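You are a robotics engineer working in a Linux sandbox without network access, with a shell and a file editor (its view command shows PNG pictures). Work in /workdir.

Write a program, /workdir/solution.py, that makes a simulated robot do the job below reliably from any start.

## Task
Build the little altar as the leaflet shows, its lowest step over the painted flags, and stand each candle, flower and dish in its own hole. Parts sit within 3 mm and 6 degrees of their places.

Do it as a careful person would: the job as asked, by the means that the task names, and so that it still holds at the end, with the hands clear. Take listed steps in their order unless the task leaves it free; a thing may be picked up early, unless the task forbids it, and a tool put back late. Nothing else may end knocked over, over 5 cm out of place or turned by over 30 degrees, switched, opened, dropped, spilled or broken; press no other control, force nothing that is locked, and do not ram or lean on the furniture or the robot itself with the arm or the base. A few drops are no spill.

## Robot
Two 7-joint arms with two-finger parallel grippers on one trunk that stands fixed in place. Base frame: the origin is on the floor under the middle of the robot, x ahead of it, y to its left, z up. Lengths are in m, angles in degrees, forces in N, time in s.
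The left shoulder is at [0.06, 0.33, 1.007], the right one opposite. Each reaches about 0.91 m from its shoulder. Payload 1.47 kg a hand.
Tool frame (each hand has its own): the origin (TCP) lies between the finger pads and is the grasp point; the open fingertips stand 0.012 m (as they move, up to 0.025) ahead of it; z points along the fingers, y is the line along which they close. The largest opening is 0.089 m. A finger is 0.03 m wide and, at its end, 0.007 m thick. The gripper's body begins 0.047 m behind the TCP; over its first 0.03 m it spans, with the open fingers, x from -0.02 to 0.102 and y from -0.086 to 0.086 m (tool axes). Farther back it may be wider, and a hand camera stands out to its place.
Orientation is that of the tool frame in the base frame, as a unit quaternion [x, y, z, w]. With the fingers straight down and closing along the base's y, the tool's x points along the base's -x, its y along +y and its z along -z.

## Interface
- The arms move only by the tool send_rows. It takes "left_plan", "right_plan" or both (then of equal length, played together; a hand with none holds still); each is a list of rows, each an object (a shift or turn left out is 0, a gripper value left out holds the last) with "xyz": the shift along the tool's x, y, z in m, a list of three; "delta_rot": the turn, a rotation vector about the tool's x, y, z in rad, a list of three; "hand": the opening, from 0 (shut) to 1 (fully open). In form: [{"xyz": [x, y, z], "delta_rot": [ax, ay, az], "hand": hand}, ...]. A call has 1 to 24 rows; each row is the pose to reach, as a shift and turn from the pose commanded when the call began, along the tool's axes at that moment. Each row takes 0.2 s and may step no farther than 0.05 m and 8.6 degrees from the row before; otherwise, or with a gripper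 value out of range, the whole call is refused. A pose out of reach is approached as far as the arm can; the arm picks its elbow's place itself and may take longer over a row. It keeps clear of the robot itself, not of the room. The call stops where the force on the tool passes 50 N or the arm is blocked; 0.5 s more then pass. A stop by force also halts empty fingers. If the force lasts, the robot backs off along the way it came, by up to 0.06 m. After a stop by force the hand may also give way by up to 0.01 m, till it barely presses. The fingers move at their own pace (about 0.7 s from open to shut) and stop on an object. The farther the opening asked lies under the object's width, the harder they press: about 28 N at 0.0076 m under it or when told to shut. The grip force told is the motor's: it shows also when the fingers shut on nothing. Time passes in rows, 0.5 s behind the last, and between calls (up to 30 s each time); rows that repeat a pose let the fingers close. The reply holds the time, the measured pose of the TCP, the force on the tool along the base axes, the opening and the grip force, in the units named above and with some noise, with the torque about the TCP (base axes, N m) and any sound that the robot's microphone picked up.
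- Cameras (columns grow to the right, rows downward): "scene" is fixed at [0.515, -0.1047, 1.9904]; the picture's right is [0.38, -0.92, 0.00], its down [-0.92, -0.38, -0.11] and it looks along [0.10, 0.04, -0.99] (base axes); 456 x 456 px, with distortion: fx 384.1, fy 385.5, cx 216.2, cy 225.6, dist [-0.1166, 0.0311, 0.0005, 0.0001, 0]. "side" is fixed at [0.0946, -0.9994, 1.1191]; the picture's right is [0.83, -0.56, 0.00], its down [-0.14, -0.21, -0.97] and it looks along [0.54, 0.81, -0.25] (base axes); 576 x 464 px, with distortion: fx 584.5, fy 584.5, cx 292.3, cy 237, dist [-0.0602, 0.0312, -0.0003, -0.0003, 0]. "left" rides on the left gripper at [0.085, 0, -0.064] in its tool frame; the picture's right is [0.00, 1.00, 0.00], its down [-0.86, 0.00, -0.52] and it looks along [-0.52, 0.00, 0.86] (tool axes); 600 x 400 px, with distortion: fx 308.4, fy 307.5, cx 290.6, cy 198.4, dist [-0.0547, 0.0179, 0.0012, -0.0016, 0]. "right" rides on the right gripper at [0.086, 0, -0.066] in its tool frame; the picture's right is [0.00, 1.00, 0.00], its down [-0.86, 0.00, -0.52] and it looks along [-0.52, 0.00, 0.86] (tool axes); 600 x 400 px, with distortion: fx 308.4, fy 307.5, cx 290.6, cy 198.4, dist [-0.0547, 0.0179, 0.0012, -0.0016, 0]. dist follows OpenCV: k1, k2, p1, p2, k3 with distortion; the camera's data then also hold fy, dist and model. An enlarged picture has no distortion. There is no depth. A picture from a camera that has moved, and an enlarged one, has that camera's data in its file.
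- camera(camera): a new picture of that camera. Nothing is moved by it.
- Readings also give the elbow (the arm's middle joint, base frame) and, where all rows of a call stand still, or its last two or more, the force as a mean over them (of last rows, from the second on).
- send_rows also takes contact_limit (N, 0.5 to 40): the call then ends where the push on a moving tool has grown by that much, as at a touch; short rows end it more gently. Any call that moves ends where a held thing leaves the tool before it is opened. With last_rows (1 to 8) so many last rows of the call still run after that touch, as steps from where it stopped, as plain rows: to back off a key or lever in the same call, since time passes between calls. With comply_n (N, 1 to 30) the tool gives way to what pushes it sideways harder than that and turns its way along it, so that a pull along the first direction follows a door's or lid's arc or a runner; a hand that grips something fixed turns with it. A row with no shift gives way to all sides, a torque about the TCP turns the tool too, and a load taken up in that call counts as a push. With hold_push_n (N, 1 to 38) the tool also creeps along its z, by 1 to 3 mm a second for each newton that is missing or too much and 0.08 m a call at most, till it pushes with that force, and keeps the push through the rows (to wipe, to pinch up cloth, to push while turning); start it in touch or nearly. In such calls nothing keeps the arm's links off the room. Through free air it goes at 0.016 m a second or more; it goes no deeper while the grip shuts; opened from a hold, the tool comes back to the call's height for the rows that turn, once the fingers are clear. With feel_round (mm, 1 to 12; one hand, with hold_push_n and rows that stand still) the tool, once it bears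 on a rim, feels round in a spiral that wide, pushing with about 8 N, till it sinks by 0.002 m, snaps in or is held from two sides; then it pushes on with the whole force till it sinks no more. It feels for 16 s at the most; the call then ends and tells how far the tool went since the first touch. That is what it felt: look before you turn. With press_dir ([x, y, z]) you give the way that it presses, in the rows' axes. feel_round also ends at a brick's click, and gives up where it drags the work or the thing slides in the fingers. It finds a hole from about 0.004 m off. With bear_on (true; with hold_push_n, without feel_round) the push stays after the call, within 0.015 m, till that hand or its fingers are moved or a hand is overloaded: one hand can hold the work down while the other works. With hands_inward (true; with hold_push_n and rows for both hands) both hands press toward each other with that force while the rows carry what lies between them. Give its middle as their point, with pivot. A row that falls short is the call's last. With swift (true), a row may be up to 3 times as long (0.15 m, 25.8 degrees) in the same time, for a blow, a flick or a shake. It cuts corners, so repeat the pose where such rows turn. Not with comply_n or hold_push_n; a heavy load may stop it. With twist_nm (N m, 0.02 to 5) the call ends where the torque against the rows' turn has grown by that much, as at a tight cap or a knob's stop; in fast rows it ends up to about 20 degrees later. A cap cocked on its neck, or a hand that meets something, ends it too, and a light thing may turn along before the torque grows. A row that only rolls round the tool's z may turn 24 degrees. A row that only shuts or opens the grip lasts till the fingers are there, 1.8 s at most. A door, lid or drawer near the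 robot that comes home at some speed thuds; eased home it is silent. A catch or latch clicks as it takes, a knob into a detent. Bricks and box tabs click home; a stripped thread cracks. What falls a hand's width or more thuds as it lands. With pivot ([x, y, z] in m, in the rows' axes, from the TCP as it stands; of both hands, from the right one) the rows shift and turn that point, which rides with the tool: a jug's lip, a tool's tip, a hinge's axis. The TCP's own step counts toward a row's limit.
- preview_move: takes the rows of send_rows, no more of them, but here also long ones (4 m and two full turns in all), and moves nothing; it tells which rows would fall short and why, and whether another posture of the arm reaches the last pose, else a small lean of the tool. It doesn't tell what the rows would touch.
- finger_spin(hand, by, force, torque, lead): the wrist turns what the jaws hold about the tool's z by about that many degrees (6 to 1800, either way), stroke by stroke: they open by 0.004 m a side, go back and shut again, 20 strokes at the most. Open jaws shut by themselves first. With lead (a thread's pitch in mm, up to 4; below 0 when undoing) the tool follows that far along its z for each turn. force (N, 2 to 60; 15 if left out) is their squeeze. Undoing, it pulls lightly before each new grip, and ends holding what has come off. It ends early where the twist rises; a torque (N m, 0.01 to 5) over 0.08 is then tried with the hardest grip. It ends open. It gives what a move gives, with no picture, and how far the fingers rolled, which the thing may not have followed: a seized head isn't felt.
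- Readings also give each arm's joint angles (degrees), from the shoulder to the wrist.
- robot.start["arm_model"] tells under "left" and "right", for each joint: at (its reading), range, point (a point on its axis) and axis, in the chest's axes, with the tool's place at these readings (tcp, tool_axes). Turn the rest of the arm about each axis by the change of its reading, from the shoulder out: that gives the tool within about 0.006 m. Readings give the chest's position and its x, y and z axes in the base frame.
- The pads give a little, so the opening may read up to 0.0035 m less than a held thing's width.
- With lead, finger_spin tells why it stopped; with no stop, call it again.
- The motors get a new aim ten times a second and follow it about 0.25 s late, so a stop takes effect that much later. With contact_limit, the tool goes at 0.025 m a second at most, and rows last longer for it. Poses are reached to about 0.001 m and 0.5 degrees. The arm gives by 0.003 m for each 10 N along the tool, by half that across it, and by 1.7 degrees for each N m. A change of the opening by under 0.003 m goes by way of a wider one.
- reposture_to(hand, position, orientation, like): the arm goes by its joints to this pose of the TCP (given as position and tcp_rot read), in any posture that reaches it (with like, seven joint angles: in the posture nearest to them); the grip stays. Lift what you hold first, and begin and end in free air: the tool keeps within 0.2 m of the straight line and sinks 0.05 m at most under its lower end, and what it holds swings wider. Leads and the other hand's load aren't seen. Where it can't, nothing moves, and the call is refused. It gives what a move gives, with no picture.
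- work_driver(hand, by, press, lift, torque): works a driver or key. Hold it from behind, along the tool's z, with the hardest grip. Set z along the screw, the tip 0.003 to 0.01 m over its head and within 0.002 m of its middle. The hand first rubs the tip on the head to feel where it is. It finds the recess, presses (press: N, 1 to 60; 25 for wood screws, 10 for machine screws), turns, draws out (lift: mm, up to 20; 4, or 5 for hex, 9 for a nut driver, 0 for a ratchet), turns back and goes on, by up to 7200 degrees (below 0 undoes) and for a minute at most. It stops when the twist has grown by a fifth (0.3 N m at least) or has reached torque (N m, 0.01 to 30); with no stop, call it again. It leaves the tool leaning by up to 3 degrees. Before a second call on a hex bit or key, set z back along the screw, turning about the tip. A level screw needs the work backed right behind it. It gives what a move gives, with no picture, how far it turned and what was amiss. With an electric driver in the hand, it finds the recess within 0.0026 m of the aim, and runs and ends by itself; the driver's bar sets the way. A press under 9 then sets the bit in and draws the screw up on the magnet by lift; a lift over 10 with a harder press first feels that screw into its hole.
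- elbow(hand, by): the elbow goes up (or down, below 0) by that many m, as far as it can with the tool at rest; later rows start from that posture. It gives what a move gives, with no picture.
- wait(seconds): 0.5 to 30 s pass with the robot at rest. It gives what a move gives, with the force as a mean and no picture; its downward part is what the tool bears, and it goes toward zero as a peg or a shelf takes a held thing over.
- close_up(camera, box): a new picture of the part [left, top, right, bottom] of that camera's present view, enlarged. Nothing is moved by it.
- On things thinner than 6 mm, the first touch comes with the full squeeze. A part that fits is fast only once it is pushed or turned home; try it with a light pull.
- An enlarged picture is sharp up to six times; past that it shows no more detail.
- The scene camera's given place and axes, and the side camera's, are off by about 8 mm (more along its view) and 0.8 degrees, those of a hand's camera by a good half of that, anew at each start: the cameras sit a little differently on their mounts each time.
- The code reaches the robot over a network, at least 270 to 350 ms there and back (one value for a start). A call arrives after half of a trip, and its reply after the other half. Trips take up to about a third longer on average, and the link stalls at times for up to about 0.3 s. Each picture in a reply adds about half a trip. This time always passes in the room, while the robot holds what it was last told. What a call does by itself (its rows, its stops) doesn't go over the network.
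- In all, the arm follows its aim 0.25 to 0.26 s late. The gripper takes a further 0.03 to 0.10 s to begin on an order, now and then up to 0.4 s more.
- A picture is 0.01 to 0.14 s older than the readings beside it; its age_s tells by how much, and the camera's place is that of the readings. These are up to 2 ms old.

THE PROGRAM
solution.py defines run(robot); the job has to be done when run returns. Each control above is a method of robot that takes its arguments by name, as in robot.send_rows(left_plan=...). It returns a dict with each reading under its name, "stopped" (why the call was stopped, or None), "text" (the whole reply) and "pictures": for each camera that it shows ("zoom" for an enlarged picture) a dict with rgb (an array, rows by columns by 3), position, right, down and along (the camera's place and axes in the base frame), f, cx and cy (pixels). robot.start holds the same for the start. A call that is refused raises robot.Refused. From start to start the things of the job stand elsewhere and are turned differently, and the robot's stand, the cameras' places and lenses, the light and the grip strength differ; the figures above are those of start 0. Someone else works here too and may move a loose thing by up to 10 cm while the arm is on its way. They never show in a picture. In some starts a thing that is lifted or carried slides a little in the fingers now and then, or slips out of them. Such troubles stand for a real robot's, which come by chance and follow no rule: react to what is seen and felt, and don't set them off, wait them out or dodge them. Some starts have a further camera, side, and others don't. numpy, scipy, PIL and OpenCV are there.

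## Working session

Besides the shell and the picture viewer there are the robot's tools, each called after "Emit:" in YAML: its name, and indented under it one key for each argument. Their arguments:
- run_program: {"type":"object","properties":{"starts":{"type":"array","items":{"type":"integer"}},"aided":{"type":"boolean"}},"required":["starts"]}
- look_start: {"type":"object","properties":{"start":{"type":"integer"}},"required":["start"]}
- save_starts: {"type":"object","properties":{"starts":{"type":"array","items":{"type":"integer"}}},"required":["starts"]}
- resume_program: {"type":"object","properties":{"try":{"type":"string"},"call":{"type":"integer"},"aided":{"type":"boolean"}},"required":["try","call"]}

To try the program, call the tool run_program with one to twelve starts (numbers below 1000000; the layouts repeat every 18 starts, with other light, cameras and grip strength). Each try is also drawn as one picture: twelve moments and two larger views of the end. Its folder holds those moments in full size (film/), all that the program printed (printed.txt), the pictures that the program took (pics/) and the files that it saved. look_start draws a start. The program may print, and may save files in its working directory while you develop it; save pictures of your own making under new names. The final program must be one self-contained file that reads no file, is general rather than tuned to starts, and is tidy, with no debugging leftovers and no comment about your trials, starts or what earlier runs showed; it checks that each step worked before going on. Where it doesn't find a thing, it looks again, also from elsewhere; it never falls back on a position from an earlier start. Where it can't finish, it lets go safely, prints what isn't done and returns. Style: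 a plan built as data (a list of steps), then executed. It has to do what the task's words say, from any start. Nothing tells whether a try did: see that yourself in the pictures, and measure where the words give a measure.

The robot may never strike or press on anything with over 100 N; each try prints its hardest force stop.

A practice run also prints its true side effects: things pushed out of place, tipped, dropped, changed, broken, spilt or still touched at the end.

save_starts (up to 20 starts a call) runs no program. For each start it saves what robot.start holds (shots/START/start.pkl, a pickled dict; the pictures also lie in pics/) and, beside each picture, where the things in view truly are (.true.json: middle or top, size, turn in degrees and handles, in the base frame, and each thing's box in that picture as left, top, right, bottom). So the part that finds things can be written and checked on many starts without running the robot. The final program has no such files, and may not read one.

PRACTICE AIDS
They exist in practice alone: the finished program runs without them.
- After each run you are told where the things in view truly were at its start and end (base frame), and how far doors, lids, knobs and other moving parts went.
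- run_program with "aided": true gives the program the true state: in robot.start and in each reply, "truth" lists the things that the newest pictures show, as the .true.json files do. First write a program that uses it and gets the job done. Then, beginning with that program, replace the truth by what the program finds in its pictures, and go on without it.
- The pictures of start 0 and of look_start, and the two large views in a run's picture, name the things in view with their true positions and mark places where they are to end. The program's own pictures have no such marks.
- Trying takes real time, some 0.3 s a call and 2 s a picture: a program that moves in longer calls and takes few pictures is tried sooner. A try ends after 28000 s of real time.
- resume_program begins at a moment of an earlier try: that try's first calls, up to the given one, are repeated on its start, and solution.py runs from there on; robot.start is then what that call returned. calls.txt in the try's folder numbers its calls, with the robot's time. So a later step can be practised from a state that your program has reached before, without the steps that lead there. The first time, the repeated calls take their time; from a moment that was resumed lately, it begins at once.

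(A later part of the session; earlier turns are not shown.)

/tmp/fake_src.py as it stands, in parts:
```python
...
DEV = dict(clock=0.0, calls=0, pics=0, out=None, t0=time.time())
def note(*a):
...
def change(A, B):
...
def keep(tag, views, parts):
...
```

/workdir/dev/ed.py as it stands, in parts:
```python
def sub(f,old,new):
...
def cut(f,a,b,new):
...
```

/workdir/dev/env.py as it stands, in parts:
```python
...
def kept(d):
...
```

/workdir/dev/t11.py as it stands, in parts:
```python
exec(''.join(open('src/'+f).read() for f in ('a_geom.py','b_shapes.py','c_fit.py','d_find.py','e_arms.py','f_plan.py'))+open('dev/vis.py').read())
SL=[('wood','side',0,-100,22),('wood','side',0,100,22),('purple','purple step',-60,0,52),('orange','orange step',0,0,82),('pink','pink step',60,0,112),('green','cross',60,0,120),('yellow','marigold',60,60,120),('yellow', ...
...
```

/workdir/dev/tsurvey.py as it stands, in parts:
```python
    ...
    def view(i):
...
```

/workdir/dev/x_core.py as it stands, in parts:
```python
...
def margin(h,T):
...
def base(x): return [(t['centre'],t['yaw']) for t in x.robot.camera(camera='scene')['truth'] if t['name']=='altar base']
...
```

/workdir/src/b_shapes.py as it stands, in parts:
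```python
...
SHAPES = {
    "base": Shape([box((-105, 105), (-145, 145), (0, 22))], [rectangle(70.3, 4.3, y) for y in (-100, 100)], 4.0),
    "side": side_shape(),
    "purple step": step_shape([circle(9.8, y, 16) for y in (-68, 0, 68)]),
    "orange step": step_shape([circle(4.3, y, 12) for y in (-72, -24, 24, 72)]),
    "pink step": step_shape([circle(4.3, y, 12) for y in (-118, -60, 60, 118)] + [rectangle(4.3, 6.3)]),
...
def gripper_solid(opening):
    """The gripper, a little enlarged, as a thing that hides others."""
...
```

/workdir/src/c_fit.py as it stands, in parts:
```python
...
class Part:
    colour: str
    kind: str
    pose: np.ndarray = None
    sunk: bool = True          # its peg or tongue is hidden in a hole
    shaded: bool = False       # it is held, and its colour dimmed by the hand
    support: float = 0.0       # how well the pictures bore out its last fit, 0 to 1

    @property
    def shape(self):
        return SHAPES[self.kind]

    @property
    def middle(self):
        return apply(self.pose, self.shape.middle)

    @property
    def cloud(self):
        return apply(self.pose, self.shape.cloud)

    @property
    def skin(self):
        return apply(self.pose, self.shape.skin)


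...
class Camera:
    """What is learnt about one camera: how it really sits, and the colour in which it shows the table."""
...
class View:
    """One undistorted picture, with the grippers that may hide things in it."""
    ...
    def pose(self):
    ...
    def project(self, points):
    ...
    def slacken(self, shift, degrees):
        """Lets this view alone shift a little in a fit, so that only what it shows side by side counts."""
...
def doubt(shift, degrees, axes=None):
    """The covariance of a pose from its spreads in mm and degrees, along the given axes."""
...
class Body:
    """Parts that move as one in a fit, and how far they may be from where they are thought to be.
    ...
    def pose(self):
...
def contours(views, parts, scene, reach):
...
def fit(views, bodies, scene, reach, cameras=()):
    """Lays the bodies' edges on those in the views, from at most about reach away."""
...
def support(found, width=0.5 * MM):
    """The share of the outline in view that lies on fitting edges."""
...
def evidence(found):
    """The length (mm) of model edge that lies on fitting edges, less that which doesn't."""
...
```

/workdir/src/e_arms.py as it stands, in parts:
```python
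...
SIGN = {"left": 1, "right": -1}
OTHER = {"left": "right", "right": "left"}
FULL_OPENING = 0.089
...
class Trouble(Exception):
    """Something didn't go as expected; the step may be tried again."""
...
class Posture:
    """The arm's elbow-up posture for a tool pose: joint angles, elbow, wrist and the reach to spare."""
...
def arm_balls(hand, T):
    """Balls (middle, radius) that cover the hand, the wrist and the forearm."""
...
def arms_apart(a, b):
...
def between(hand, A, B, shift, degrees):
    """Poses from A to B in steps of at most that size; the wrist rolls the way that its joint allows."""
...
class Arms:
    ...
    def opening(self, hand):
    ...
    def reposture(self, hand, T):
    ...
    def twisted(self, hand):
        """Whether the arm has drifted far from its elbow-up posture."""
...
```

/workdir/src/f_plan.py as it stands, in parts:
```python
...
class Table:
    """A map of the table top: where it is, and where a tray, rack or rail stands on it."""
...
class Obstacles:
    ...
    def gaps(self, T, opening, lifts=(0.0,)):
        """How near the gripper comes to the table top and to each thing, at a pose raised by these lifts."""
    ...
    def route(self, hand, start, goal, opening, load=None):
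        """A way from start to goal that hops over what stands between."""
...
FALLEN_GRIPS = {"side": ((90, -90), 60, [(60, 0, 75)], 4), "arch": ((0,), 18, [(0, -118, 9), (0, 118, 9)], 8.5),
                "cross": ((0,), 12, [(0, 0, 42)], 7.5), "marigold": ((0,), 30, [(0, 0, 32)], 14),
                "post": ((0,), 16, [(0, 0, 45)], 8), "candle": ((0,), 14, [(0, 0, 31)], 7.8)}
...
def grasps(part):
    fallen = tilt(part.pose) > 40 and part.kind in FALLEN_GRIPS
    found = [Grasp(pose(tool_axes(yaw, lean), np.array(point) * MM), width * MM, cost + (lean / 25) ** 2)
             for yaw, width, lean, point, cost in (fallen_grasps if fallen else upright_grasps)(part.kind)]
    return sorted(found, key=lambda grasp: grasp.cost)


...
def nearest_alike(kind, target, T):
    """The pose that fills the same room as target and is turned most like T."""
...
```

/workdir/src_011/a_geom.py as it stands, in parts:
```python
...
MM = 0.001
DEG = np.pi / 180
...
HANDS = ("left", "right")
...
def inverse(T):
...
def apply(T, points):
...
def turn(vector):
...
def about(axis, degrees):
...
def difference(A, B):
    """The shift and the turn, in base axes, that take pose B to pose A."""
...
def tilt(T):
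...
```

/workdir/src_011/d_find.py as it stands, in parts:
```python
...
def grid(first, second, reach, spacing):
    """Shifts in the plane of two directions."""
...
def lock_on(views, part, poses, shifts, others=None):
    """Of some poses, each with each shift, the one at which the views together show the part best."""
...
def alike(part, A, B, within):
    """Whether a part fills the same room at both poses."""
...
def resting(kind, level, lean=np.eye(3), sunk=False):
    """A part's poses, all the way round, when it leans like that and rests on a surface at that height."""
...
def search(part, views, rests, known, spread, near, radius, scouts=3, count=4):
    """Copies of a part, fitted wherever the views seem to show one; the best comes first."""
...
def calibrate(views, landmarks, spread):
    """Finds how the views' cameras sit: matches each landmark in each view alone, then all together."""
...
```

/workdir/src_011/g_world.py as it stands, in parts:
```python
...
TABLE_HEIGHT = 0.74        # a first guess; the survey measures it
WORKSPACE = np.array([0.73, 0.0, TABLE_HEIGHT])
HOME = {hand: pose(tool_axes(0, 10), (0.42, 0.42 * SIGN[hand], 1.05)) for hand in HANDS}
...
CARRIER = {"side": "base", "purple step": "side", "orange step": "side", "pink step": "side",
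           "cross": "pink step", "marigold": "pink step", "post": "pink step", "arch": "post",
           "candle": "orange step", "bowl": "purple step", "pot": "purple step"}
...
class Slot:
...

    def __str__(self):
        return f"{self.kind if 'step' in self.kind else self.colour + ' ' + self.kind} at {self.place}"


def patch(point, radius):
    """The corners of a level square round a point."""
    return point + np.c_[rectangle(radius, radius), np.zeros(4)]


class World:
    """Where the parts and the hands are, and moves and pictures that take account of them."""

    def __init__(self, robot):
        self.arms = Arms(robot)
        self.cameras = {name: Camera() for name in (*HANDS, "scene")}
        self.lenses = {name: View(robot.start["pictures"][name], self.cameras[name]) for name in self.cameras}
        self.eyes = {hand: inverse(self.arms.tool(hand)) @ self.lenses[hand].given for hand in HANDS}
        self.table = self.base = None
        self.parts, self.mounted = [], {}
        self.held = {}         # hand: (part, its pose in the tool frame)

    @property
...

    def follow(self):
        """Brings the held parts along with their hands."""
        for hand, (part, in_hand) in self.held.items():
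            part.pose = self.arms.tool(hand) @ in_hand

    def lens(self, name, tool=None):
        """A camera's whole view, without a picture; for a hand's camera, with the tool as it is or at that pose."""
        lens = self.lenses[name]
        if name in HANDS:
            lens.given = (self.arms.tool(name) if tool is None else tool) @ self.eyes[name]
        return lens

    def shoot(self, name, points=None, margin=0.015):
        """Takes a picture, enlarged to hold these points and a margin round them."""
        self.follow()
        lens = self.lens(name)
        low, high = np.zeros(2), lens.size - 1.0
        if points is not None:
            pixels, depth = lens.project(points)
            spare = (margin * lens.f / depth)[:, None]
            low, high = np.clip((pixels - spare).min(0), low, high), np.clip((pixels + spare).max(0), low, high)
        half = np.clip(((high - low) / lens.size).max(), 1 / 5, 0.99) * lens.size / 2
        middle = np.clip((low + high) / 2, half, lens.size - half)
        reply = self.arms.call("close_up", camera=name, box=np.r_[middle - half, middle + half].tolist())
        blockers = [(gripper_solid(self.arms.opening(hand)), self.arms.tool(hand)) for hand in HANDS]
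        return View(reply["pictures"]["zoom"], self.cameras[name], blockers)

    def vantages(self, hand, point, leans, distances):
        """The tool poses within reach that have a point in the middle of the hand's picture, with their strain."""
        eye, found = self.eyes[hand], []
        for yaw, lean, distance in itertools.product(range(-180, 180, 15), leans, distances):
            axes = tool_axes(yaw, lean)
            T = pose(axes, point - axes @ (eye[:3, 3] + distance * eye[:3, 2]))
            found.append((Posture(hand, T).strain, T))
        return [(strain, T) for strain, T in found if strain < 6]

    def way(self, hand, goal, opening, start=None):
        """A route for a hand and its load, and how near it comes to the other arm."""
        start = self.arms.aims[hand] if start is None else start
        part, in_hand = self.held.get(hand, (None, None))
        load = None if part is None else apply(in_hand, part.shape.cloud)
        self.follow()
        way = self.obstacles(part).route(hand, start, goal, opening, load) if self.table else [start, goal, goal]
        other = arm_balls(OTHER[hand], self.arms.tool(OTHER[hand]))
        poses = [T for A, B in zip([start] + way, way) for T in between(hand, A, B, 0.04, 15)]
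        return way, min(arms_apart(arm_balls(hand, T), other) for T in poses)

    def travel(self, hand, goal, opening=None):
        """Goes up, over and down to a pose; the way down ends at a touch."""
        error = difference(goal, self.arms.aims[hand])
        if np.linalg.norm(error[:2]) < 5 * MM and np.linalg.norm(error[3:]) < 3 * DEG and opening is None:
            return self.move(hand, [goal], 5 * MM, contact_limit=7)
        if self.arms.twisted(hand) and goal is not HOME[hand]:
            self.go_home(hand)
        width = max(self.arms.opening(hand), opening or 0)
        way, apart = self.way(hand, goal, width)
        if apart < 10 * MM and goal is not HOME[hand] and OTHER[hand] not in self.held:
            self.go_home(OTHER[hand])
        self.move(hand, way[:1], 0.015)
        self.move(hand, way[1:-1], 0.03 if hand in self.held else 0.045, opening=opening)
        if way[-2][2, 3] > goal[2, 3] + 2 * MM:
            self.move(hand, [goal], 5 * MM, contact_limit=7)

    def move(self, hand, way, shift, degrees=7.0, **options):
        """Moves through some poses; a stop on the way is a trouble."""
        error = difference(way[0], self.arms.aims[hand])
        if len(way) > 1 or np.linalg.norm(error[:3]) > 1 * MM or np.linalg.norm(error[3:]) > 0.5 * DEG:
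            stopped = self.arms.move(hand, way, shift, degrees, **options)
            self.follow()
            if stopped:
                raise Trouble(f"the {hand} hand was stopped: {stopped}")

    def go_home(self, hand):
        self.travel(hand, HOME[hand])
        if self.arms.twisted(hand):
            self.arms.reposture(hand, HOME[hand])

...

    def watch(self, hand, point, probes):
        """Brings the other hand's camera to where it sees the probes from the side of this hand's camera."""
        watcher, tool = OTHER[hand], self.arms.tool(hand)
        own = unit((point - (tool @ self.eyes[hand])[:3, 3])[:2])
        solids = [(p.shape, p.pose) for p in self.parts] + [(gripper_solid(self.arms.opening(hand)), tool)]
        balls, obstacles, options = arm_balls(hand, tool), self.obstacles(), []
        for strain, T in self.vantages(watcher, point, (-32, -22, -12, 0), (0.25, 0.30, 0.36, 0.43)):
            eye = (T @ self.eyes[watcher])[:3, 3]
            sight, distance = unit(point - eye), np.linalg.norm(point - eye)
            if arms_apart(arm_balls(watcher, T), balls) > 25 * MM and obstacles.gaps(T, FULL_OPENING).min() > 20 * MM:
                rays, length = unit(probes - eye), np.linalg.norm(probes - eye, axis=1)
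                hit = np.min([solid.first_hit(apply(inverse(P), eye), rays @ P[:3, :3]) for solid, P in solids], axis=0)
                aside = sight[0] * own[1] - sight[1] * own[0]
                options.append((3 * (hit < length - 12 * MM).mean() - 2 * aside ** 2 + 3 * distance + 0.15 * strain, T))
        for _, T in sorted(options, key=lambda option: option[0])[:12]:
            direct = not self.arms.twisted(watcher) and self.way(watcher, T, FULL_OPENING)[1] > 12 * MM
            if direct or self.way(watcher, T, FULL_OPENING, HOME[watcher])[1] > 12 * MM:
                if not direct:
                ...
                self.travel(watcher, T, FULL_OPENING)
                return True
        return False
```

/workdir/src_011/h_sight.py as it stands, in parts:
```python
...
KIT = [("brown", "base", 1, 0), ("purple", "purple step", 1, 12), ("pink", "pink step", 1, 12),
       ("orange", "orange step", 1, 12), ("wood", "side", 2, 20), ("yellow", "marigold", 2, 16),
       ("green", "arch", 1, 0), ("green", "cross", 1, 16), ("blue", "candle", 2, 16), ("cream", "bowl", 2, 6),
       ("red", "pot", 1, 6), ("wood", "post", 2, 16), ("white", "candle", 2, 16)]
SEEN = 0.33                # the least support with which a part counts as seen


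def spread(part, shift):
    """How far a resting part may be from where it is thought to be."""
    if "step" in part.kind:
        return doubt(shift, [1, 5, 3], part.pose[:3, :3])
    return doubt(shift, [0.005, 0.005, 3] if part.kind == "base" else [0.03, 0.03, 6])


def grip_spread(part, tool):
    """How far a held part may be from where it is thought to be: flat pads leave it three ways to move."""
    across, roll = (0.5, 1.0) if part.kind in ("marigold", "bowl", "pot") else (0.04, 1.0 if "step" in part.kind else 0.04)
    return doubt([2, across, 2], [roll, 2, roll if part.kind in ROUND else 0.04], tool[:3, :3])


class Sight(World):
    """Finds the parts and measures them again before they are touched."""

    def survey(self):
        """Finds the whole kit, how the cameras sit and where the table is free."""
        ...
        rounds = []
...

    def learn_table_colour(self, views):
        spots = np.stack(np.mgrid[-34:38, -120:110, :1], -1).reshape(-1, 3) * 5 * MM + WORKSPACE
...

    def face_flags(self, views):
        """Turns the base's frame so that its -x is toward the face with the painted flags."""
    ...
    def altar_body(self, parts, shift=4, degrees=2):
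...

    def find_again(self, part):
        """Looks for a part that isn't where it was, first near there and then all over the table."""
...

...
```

```bash
cd /workdir; cat > /tmp/e.py <<'E'
exec(open('/workdir/dev/ed.py').read())
# ---- world
sub('g_world.py','''        self.parts, self.mounted = [], {}
        self.held = {}         # hand: (part, its pose in the tool frame)
''','''        self.parts, self.lost, self.mounted = [], [], {}
        self.held = None       # the transfer of the part that is in a hand
        self.setbacks, self.dice = 0, np.random.default_rng(0)
''')
cut('g_world.py','    def follow(self):','    def lens(','''    def busy(self, hand):
        return self.held is not None and self.held.hand == hand

    def whim(self):
        """A bit of chance in a choice of viewpoints, so that a step that is tried again sees things anew."""
        return 0.25 * min(self.setbacks, 2) * self.dice.normal()

    def lose(self, part):
        self.parts.remove(part)
        self.lost.append(part)

    def follow(self):
        """Brings the held part along with its hand, and notices when it has slipped out."""
        held = self.held
        if held:
            held.part.pose = self.arms.tool(held.hand) @ held.in_hand
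            if self.arms.opening(held.hand) < held.grasp.width - 5 * MM:
                self.held = None
                self.lose(held.part)
                raise Trouble(f"the {held.part} slipped out of the fingers")

''')
cut('g_world.py','    def way(self','    def watch(','''    def way(self, hand, goal, opening, start=None):
        """A route for a hand and its load, and how near it comes to the other arm."""
        start = self.arms.aims[hand] if start is None else start
        part = self.held.part if self.busy(hand) else None
        load = part and apply(self.held.in_hand, part.shape.cloud)
        way = self.obstacles(part).route(hand, start, goal, opening, load) if self.table else [start, goal, goal]
        other = arm_balls(OTHER[hand], self.arms.tool(OTHER[hand]))
        poses = [T for A, B in zip([start] + way, way) for T in between(hand, A, B, 0.04, 15)]
        return way, min(arms_apart(arm_balls(hand, T), other) for T in poses)

    def travel(self, hand, goal, opening=None):
        """Goes up, over and down to a pose; the way down ends at a touch."""
        homeward = goal is HOME[hand]
        if self.arms.twisted(hand) and not homeward and not self.busy(hand):
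            self.go_home(hand)
        way, apart = self.way(hand, goal, max(self.arms.opening(hand), opening or 0))
        if apart < 10 * MM and not homeward and not self.busy(OTHER[hand]):
            self.go_home(OTHER[hand])
        self.move(hand, way[:1], 0.015)
        self.move(hand, way[1:-1], 0.03 if self.busy(hand) else 0.045, opening=opening)
        if way[-2][2, 3] > goal[2, 3] + 2 * MM:
            self.move(hand, [goal], 5 * MM, contact_limit=7)

    def move(self, hand, way, shift, degrees=7.0, **options):
        """Moves through some poses; a stop short of the last is a trouble."""
        error = difference(way[0], self.arms.aims[hand])
        if len(way) > 1 or np.linalg.norm(error[:3]) > 1 * MM or np.linalg.norm(error[3:]) > 0.5 * DEG:
            stopped = self.arms.move(hand, way, shift, degrees, **options)
            self.follow()
            if stopped and np.linalg.norm(difference(way[-1], self.arms.tool(hand))[:3]) > 3 * MM:
                raise Trouble(f"the {hand} hand was stopped: {stopped}")

    def go_home(self, hand):
        self.travel(hand, HOME[hand])
        if self.arms.twisted(hand):
            self.arms.reposture(hand, HOME[hand])

    def look_round(self, hand, point, count, radius=None):
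        """Pictures of a place from straight above and from as many different sides as the hand can reach."""
        choice = [(strain, T) for strain, T in self.vantages(hand, point, (-5, 10, 31, 42), (0.30, 0.35, 0.40))
                  if T[2, 3] > point[2] + 0.17]
        if self.table:
            obstacles, other = self.obstacles(), arm_balls(OTHER[hand], self.arms.tool(OTHER[hand]))
            choice = [(strain + 3 * self.whim(), T) for strain, T in choice
                      if obstacles.gaps(T, FULL_OPENING).min() > 25 * MM and arms_apart(arm_balls(hand, T), other) > 25 * MM]
        chosen = []
        while choice and len(chosen) < count:
            def merit(strain, T):
                sight = T[:3, :3] @ self.eyes[hand][:3, 2]
                if not chosen:
                    return 5 * T[2, 3] - 10 * sight[2] - 0.3 * strain
                apart = [np.linalg.norm(difference(T, B)[3:]) / 3
                         + np.linalg.norm(sight - B[:3, :3] @ self.eyes[hand][:3, 2]) for B in chosen]
                return min(apart) - 0.1 * strain
            chosen.append(max(choice, key=lambda option: merit(*option))[1])
        views = {}
        for index in np.argsort([Posture(hand, T).joints[6] for T in chosen]):
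            self.travel(hand, chosen[index], FULL_OPENING)
            views[index] = self.shoot([hand], None if radius is None else patch(point, radius))[0]
        return [views[index] for index in sorted(views)]

''')
cut('g_world.py','    def shoot(self','    def vantages(','''    def shoot(self, names, points=None, margin=0.015):
        """Lets the arms come to rest and takes these cameras' pictures, enlarged to hold the points and a margin."""
        self.arms.call("wait", seconds=0.5)
        self.follow()
        blockers = [(gripper_solid(self.arms.opening(hand)), self.arms.tool(hand)) for hand in HANDS]
        views = []
        for name in names:
            lens = self.lens(name)
            low, high = np.zeros(2), lens.size - 1.0
            if points is not None:
                pixels, depth = lens.project(points)
                spare = (margin * lens.f / depth)[:, None]
                low, high = np.clip((pixels - spare).min(0), low, high), np.clip((pixels + spare).max(0), low, high)
            half = np.clip(((high - low) / lens.size).max(), 1 / 5, 0.99) * lens.size / 2
            middle = np.clip((low + high) / 2, half, lens.size - half)
            reply = self.arms.call("close_up", camera=name, box=np.r_[middle - half, middle + half].tolist())
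            views.append(View(reply["pictures"]["zoom"], self.cameras[name], blockers))
        return views

''')
cut('g_world.py','    def lens(self','    def shoot(','''    def lens(self, name):
        """A camera's whole view as it is now, without a picture."""
        lens = self.lenses[name]
        if name in HANDS:
            lens.given = self.arms.tool(name) @ self.eyes[name]
        return lens

''')
sub('g_world.py','''        """Brings the other hand's camera to where it sees the probes from the side of this hand's camera."""''',
'''        """Brings the other hand's camera to where it sees the probes from the side; names the cameras that see them."""''')
sub('g_world.py','''                options.append((3 * (hit < length - 12 * MM).mean() - 2 * aside ** 2 + 3 * distance + 0.15 * strain, T))
''','''                cost = 3 * (hit < length - 12 * MM).mean() - 2 * aside ** 2 + 3 * distance + 0.15 * strain
                options.append((cost + self.whim(), T))
''')
sub('g_world.py','''                return True
        return False
''','''                return hand, watcher
        return (hand,)
''')
sub('g_world.py','''        return f"{self.kind if 'step' in self.kind else self.colour + ' ' + self.kind} at {self.place}"''',
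 '''        return f"{Part(self.colour, self.kind)} at {self.place}"''')
sub('c_fit.py','''    @property
    def shape(self):
        return SHAPES[self.kind]
''','''    def __str__(self):
        return self.kind if self.colour in self.kind else f"{self.colour} {self.kind}"

    @property
    def shape(self):
        return SHAPES[self.kind]

    @property
    def fallen(self):
        return tilt(self.pose) > 30
''')
sub('f_plan.py','fallen = tilt(part.pose) > 40 and part.kind in FALLEN_GRIPS','fallen = part.fallen and part.kind in FALLEN_GRIPS')

# ---- sight
cut('h_sight.py','SEEN = 0.33','def grip_spread','''SEEN = 0.33                # the least support with which a part counts as seen

# How the parts lie that have fallen over.
FALLEN = {"side": [about("x", 90), about("x", -90)], "arch": [about("y", 94.5)], "cross": [about("y", 94)],
          "marigold": [about("y", 82)], "post": [about("y", 90)], "candle": [about("y", 93.3)],
          "bowl": [about("y", 48)], "pot": [about("y", 48)]}


def spread(part, shift):
    """How far a resting part may be from where it is thought to be."""
    if part.fallen:
        return doubt(shift, 5)
    if "step" in part.kind:
        return doubt(shift, [1, 5, 3], part.pose[:3, :3])
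    return doubt(shift, [0.005, 0.005, 3] if part.kind == "base" else [0.03, 0.03, 6])


''')
cut('h_sight.py','    def survey(self):','    def learn_table_colour','''    def tour(self):
        """Pictures of the whole table: from the scene camera, and from both hands in turn."""
        above = [self.shoot(["scene"], patch(WORKSPACE + [0, y, 0], 0.215))[0] for y in (0.3, -0.03, -0.36)]
        rounds = []
        for hand, y in (("right", -0.27), ("left", 0.17)):
            if not self.busy(hand):
                rounds.append(self.look_round(hand, WORKSPACE + [0.1 * self.whim(), y + 0.2 * self.whim(), 0.02], 5))
                self.go_home(hand)
        return above, [view for views in itertools.zip_longest(*rounds) for view in views if view]

    def survey(self):
        """Finds the whole kit, how the cameras sit and where the table is free."""
        for hand in HANDS:
            self.cameras[hand].mount = pose()
            self.arms.reposture(hand, HOME[hand])
        self.cameras["scene"].mount, self.cameras["scene"].doubt = pose(), 2 * Camera().doubt
        above, close = self.tour()
        self.learn_table_colour(above + close)
        found, missing = [], []
        for colour, kind, _, height in KIT[:4]:
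            rests = resting(kind, TABLE_HEIGHT + height * MM, sunk=True)
            for views in (above, close[:4]):
                copies = [copy for view in views for copy in search(
                    Part(colour, kind), [view], rests, found, doubt([9, 9, 3], [0.01, 0.01, 5]), WORKSPACE, 0.7, count=2)]
                if any(copy.support > SEEN for copy in copies):
                    found.append(max(copies, key=lambda copy: copy.support))
                    break
            else:
                raise Trouble(f"no {kind} is in sight")
        for _ in range(2):
            calibrate(above + close, found, lambda part: spread(part, 30))
        for colour, kind, number, height in KIT[4:]:
            rests = resting(kind, found[0].pose[2, 3] + height * MM, sunk=True)
            for _ in range(number):
                copies = search(Part(colour, kind), close, rests, found, doubt([6, 6, 4], [0.03, 0.03, 6]),
                                WORKSPACE, 0.7, scouts=4, count=3)
                note(colour, kind, [(round(copy.support, 2), copy.pose[:3, 3].round(3)) for copy in copies[:2]])  # DEV
                if copies and copies[0].support > SEEN:
                    found.append(copies[0])
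                else:
                    missing.append(Part(colour, kind))
        fit(above + close, [Body([part], spread(part, 8)) for part in found], found, 3 * MM, list(self.cameras.values()))
        note("survey", [(p.kind[:4], round(p.support, 2)) for p in found])  # DEV
        self.base, self.parts, self.lost = found[0], found, missing
        self.table = Table(self.base.pose[2, 3], above + close, found)
        self.face_flags(close)

''')
cut('h_sight.py','    def find_again(self',None,'''    def rests(self, part):
        """The ways in which a part may have come to rest, in groups of one height and lean; likeliest first."""
        laid_out = next(height for _, kind, _, height in KIT if kind == part.kind)
        yield resting(part.kind, self.table.height + laid_out * MM, sunk=True)
        tops = [slot.place[2] + 8 for slot in self.mounted if "step" in slot.kind]
        for height in [0, 19] + tops if part is not self.base else []:
            for lean in FALLEN.get(part.kind, []):
                yield resting(part.kind, self.table.height + height * MM, lean)
            if height != laid_out:
                yield resting(part.kind, self.table.height + height * MM, sunk=True)

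    def seek(self, part):
        """A part as it is found anew, first near its last place and then all over the table."""
        free = [hand for hand in HANDS if not self.busy(hand)]
        for hand in free:
            self.go_home(hand)
        known = self.others(*self.altar) if part is self.base else self.parts
        for wide in (part.pose is None, True)[part.pose is None:]:
            if wide:
                near, (above, close) = WORKSPACE, self.tour()
                views = close + above
            else:
                near = np.r_[part.middle[:2], self.table.height + 0.03]
                views = self.look_round(max(free, key=lambda hand: SIGN[hand] * near[1]), near, 4, 0.17)
            keep("seek", views, known)  # DEV
            best = replace(part, support=SEEN)
            for rests in self.rests(part):
                model = Part(part.colour, part.kind, rests[0], sunk=tilt(rests[0]) < 30)
                turns = doubt([6, 6, 5], 5) if "step" in part.kind else spread(model, [6, 6, 5])
                copies = search(model, views, rests, known, turns, near, 0.7 if wide else 0.22, scouts=4, count=3)
                note("seek", part, round(tilt(rests[0])), rests[0][2, 3].round(3), [(round(c.support, 2), c.middle.round(3)) for c in copies[:2]])  # DEV
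                best = max([best] + copies, key=lambda copy: copy.support)
                if best.support > 0.75:
                    break
            if best.support > SEEN:
                return best
        raise Trouble(f"the {part} isn't to be seen")

    def find_lost(self):
        while self.lost:
            self.parts.append(self.seek(self.lost[0]))
            del self.lost[0]

    def find_altar(self):
        found = nearest_alike("base", self.seek(self.base).pose, self.base.pose)
        self.altar_body([self.base]).move(difference(found, self.base.pose))

    def carriers(self, part):
        """The mounted parts that tell best where a part's seat is."""
        kinds = (CARRIER[part.kind],) + ("purple step", "orange step") * (part.kind == "pink step")
        return [other for other in self.altar if other.kind in kinds and other is not part]

    def gauge(self, slot, cameras):
        """Measures the held part and its seat side by side; tells whether the seat is there."""
        held, seat = self.held, self.seat(slot)
        part, others = held.part, self.others(held.part)
        views = self.shoot(cameras, np.vstack([part.cloud, apply(seat, part.shape.cloud), patch(seat[:3, 3], 0.035)]))
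        tool, believed = self.arms.tool(held.hand), part.pose
        covariance, shifts = grip_spread(part, tool), grid(tool[:3, 0], tool[:3, 2], 0.018, 1.5 * MM)
        swings = [tool @ pose(about("y", degrees)) @ held.in_hand for degrees in range(-30, 31, 3)]
        guessed = [lock_on(views, part, swings[first:first + 7], shifts, others) for first in (0, 7, 14)]
        scored = []
        for T in [believed] + guessed:
            trial = replace(part, pose=T)
            score = evidence(fit(views, [Body([trial], covariance)], others, 4 * MM))
            slid = not alike(part, trial.pose, believed, 3 * MM)
            scored.append((score - 12 * slid, believed if T is believed else trial.pose))
            note("  trial", round(trial.support, 2), round(score), change(trial.pose, believed))  # DEV
        part.pose = scored[0][1] if scored[0][0] > max(score for score, _ in scored) - 4 else max(scored, key=lambda entry: entry[0])[1]
        mounts = [view.slacken(*slack) for view, slack in zip(views, ((0.5, 0.15), (1.5, 0.3)))]
        bodies = [Body([part], covariance), self.altar_body(self.carriers(part))]
        found = fit(views, bodies, self.parts, 5 * MM, mounts)
        carried = support([contour for contour in found if contour.part is not part])
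        note("gauge", round(part.support, 2), change(part.pose, believed), round(carried, 2), change(bodies[1].pose, bodies[1].prior))  # DEV
        keep("gauge", views, self.parts)  # DEV
        if part.support > SEEN:
            held.in_hand = inverse(tool) @ part.pose
        self.follow()
        return carried > SEEN

    def sits(self, part, slot, views):
        """Whether the views show a part well within its slot's tolerance."""
        trial = replace(part, pose=nearest_alike(part.kind, self.seat(slot), part.pose), shaded=True)
        views = [copy.copy(view) for view in views]
        mounts = [view.slacken(1.0, 0.2) for view in views]
        bodies = [Body([trial], doubt([1.5, 1.5, 3], 2)), self.altar_body(self.carriers(part), 2, 1)]
        fit(views, bodies, self.others(part) + [trial], 5 * MM, mounts)
        error = difference(trial.pose, nearest_alike(part.kind, self.seat(slot), trial.pose))
        note("misfit", round(trial.support, 2), change(trial.pose, nearest_alike(part.kind, self.seat(slot), trial.pose)), part)  # DEV
        keep("misfit", views, self.others(part) + [trial])  # DEV
        return trial.support > 0.55 and np.linalg.norm(error[:3]) < 2.7 * MM and np.linalg.norm(error[3:]) < 5 * DEG
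''')
E
python3 /tmp/e.py; export OMP_NUM_THREADS=1; cat > /tmp/a.py <<'E'
exec(open('dev/env.py').read())
import collections
D=collections.defaultdict(list)
for s in (1,2,3,6,8,10,13,9):
    for tag,call,vs,ps in kept('runs/011_start%d'%s):
        if tag!='misfit': continue
        p=ps[-1]; p.shaded=True; f=contours(vs,[p],ps,.0025); D[str(p)].append(round(support(f),2))
for k,v in D.items(): print(k,np.sort(v))
E
python3 /tmp/a.py
```

```text
wood side [0.84 0.86 0.86 0.89 0.89 0.9  0.91 0.91 0.92 0.92 0.93 0.93 0.93 0.93 0.93 0.94]
purple step [0.94 0.95 0.95 0.95 0.96 0.96 0.96 0.97]
orange step [0.97 0.98 0.98 0.98 0.98 0.98 0.98 0.98]
pink step [0.96 0.96 0.97 0.97 0.98 0.98 0.98 0.98]
green cross [0.84 0.85 0.85 0.87 0.87 0.87 0.88 0.9 ]
yellow marigold [0.88 0.89 0.89 0.9  0.9  0.91 0.91 0.91 0.91 0.91 0.91 0.91 0.92 0.92 0.93 0.94]
wood post [0.88 0.9  0.91 0.91 0.92 0.92 0.92 0.92 0.92 0.92 0.93 0.93 0.93 0.94 0.94 0.95]
green arch [0.88 0.9  0.9  0.9  0.91 0.92 0.93 0.94]
white candle [0.83 0.86 0.88 0.89 0.9  0.9  0.9  0.9  0.9  0.91 0.91 0.91 0.92 0.92 0.93]
blue candle [0.46 0.87 0.88 0.88 0.89 0.9  0.9  0.9  0.9  0.9  0.9  0.9  0.91 0.91 0.91 0.92]
cream bowl [0.8  0.81 0.82 0.82 0.83 0.83 0.84 0.84 0.87 0.89 0.9  0.9  0.92]
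red pot [0.89 0.9  0.91 0.91 0.93 0.95]
```

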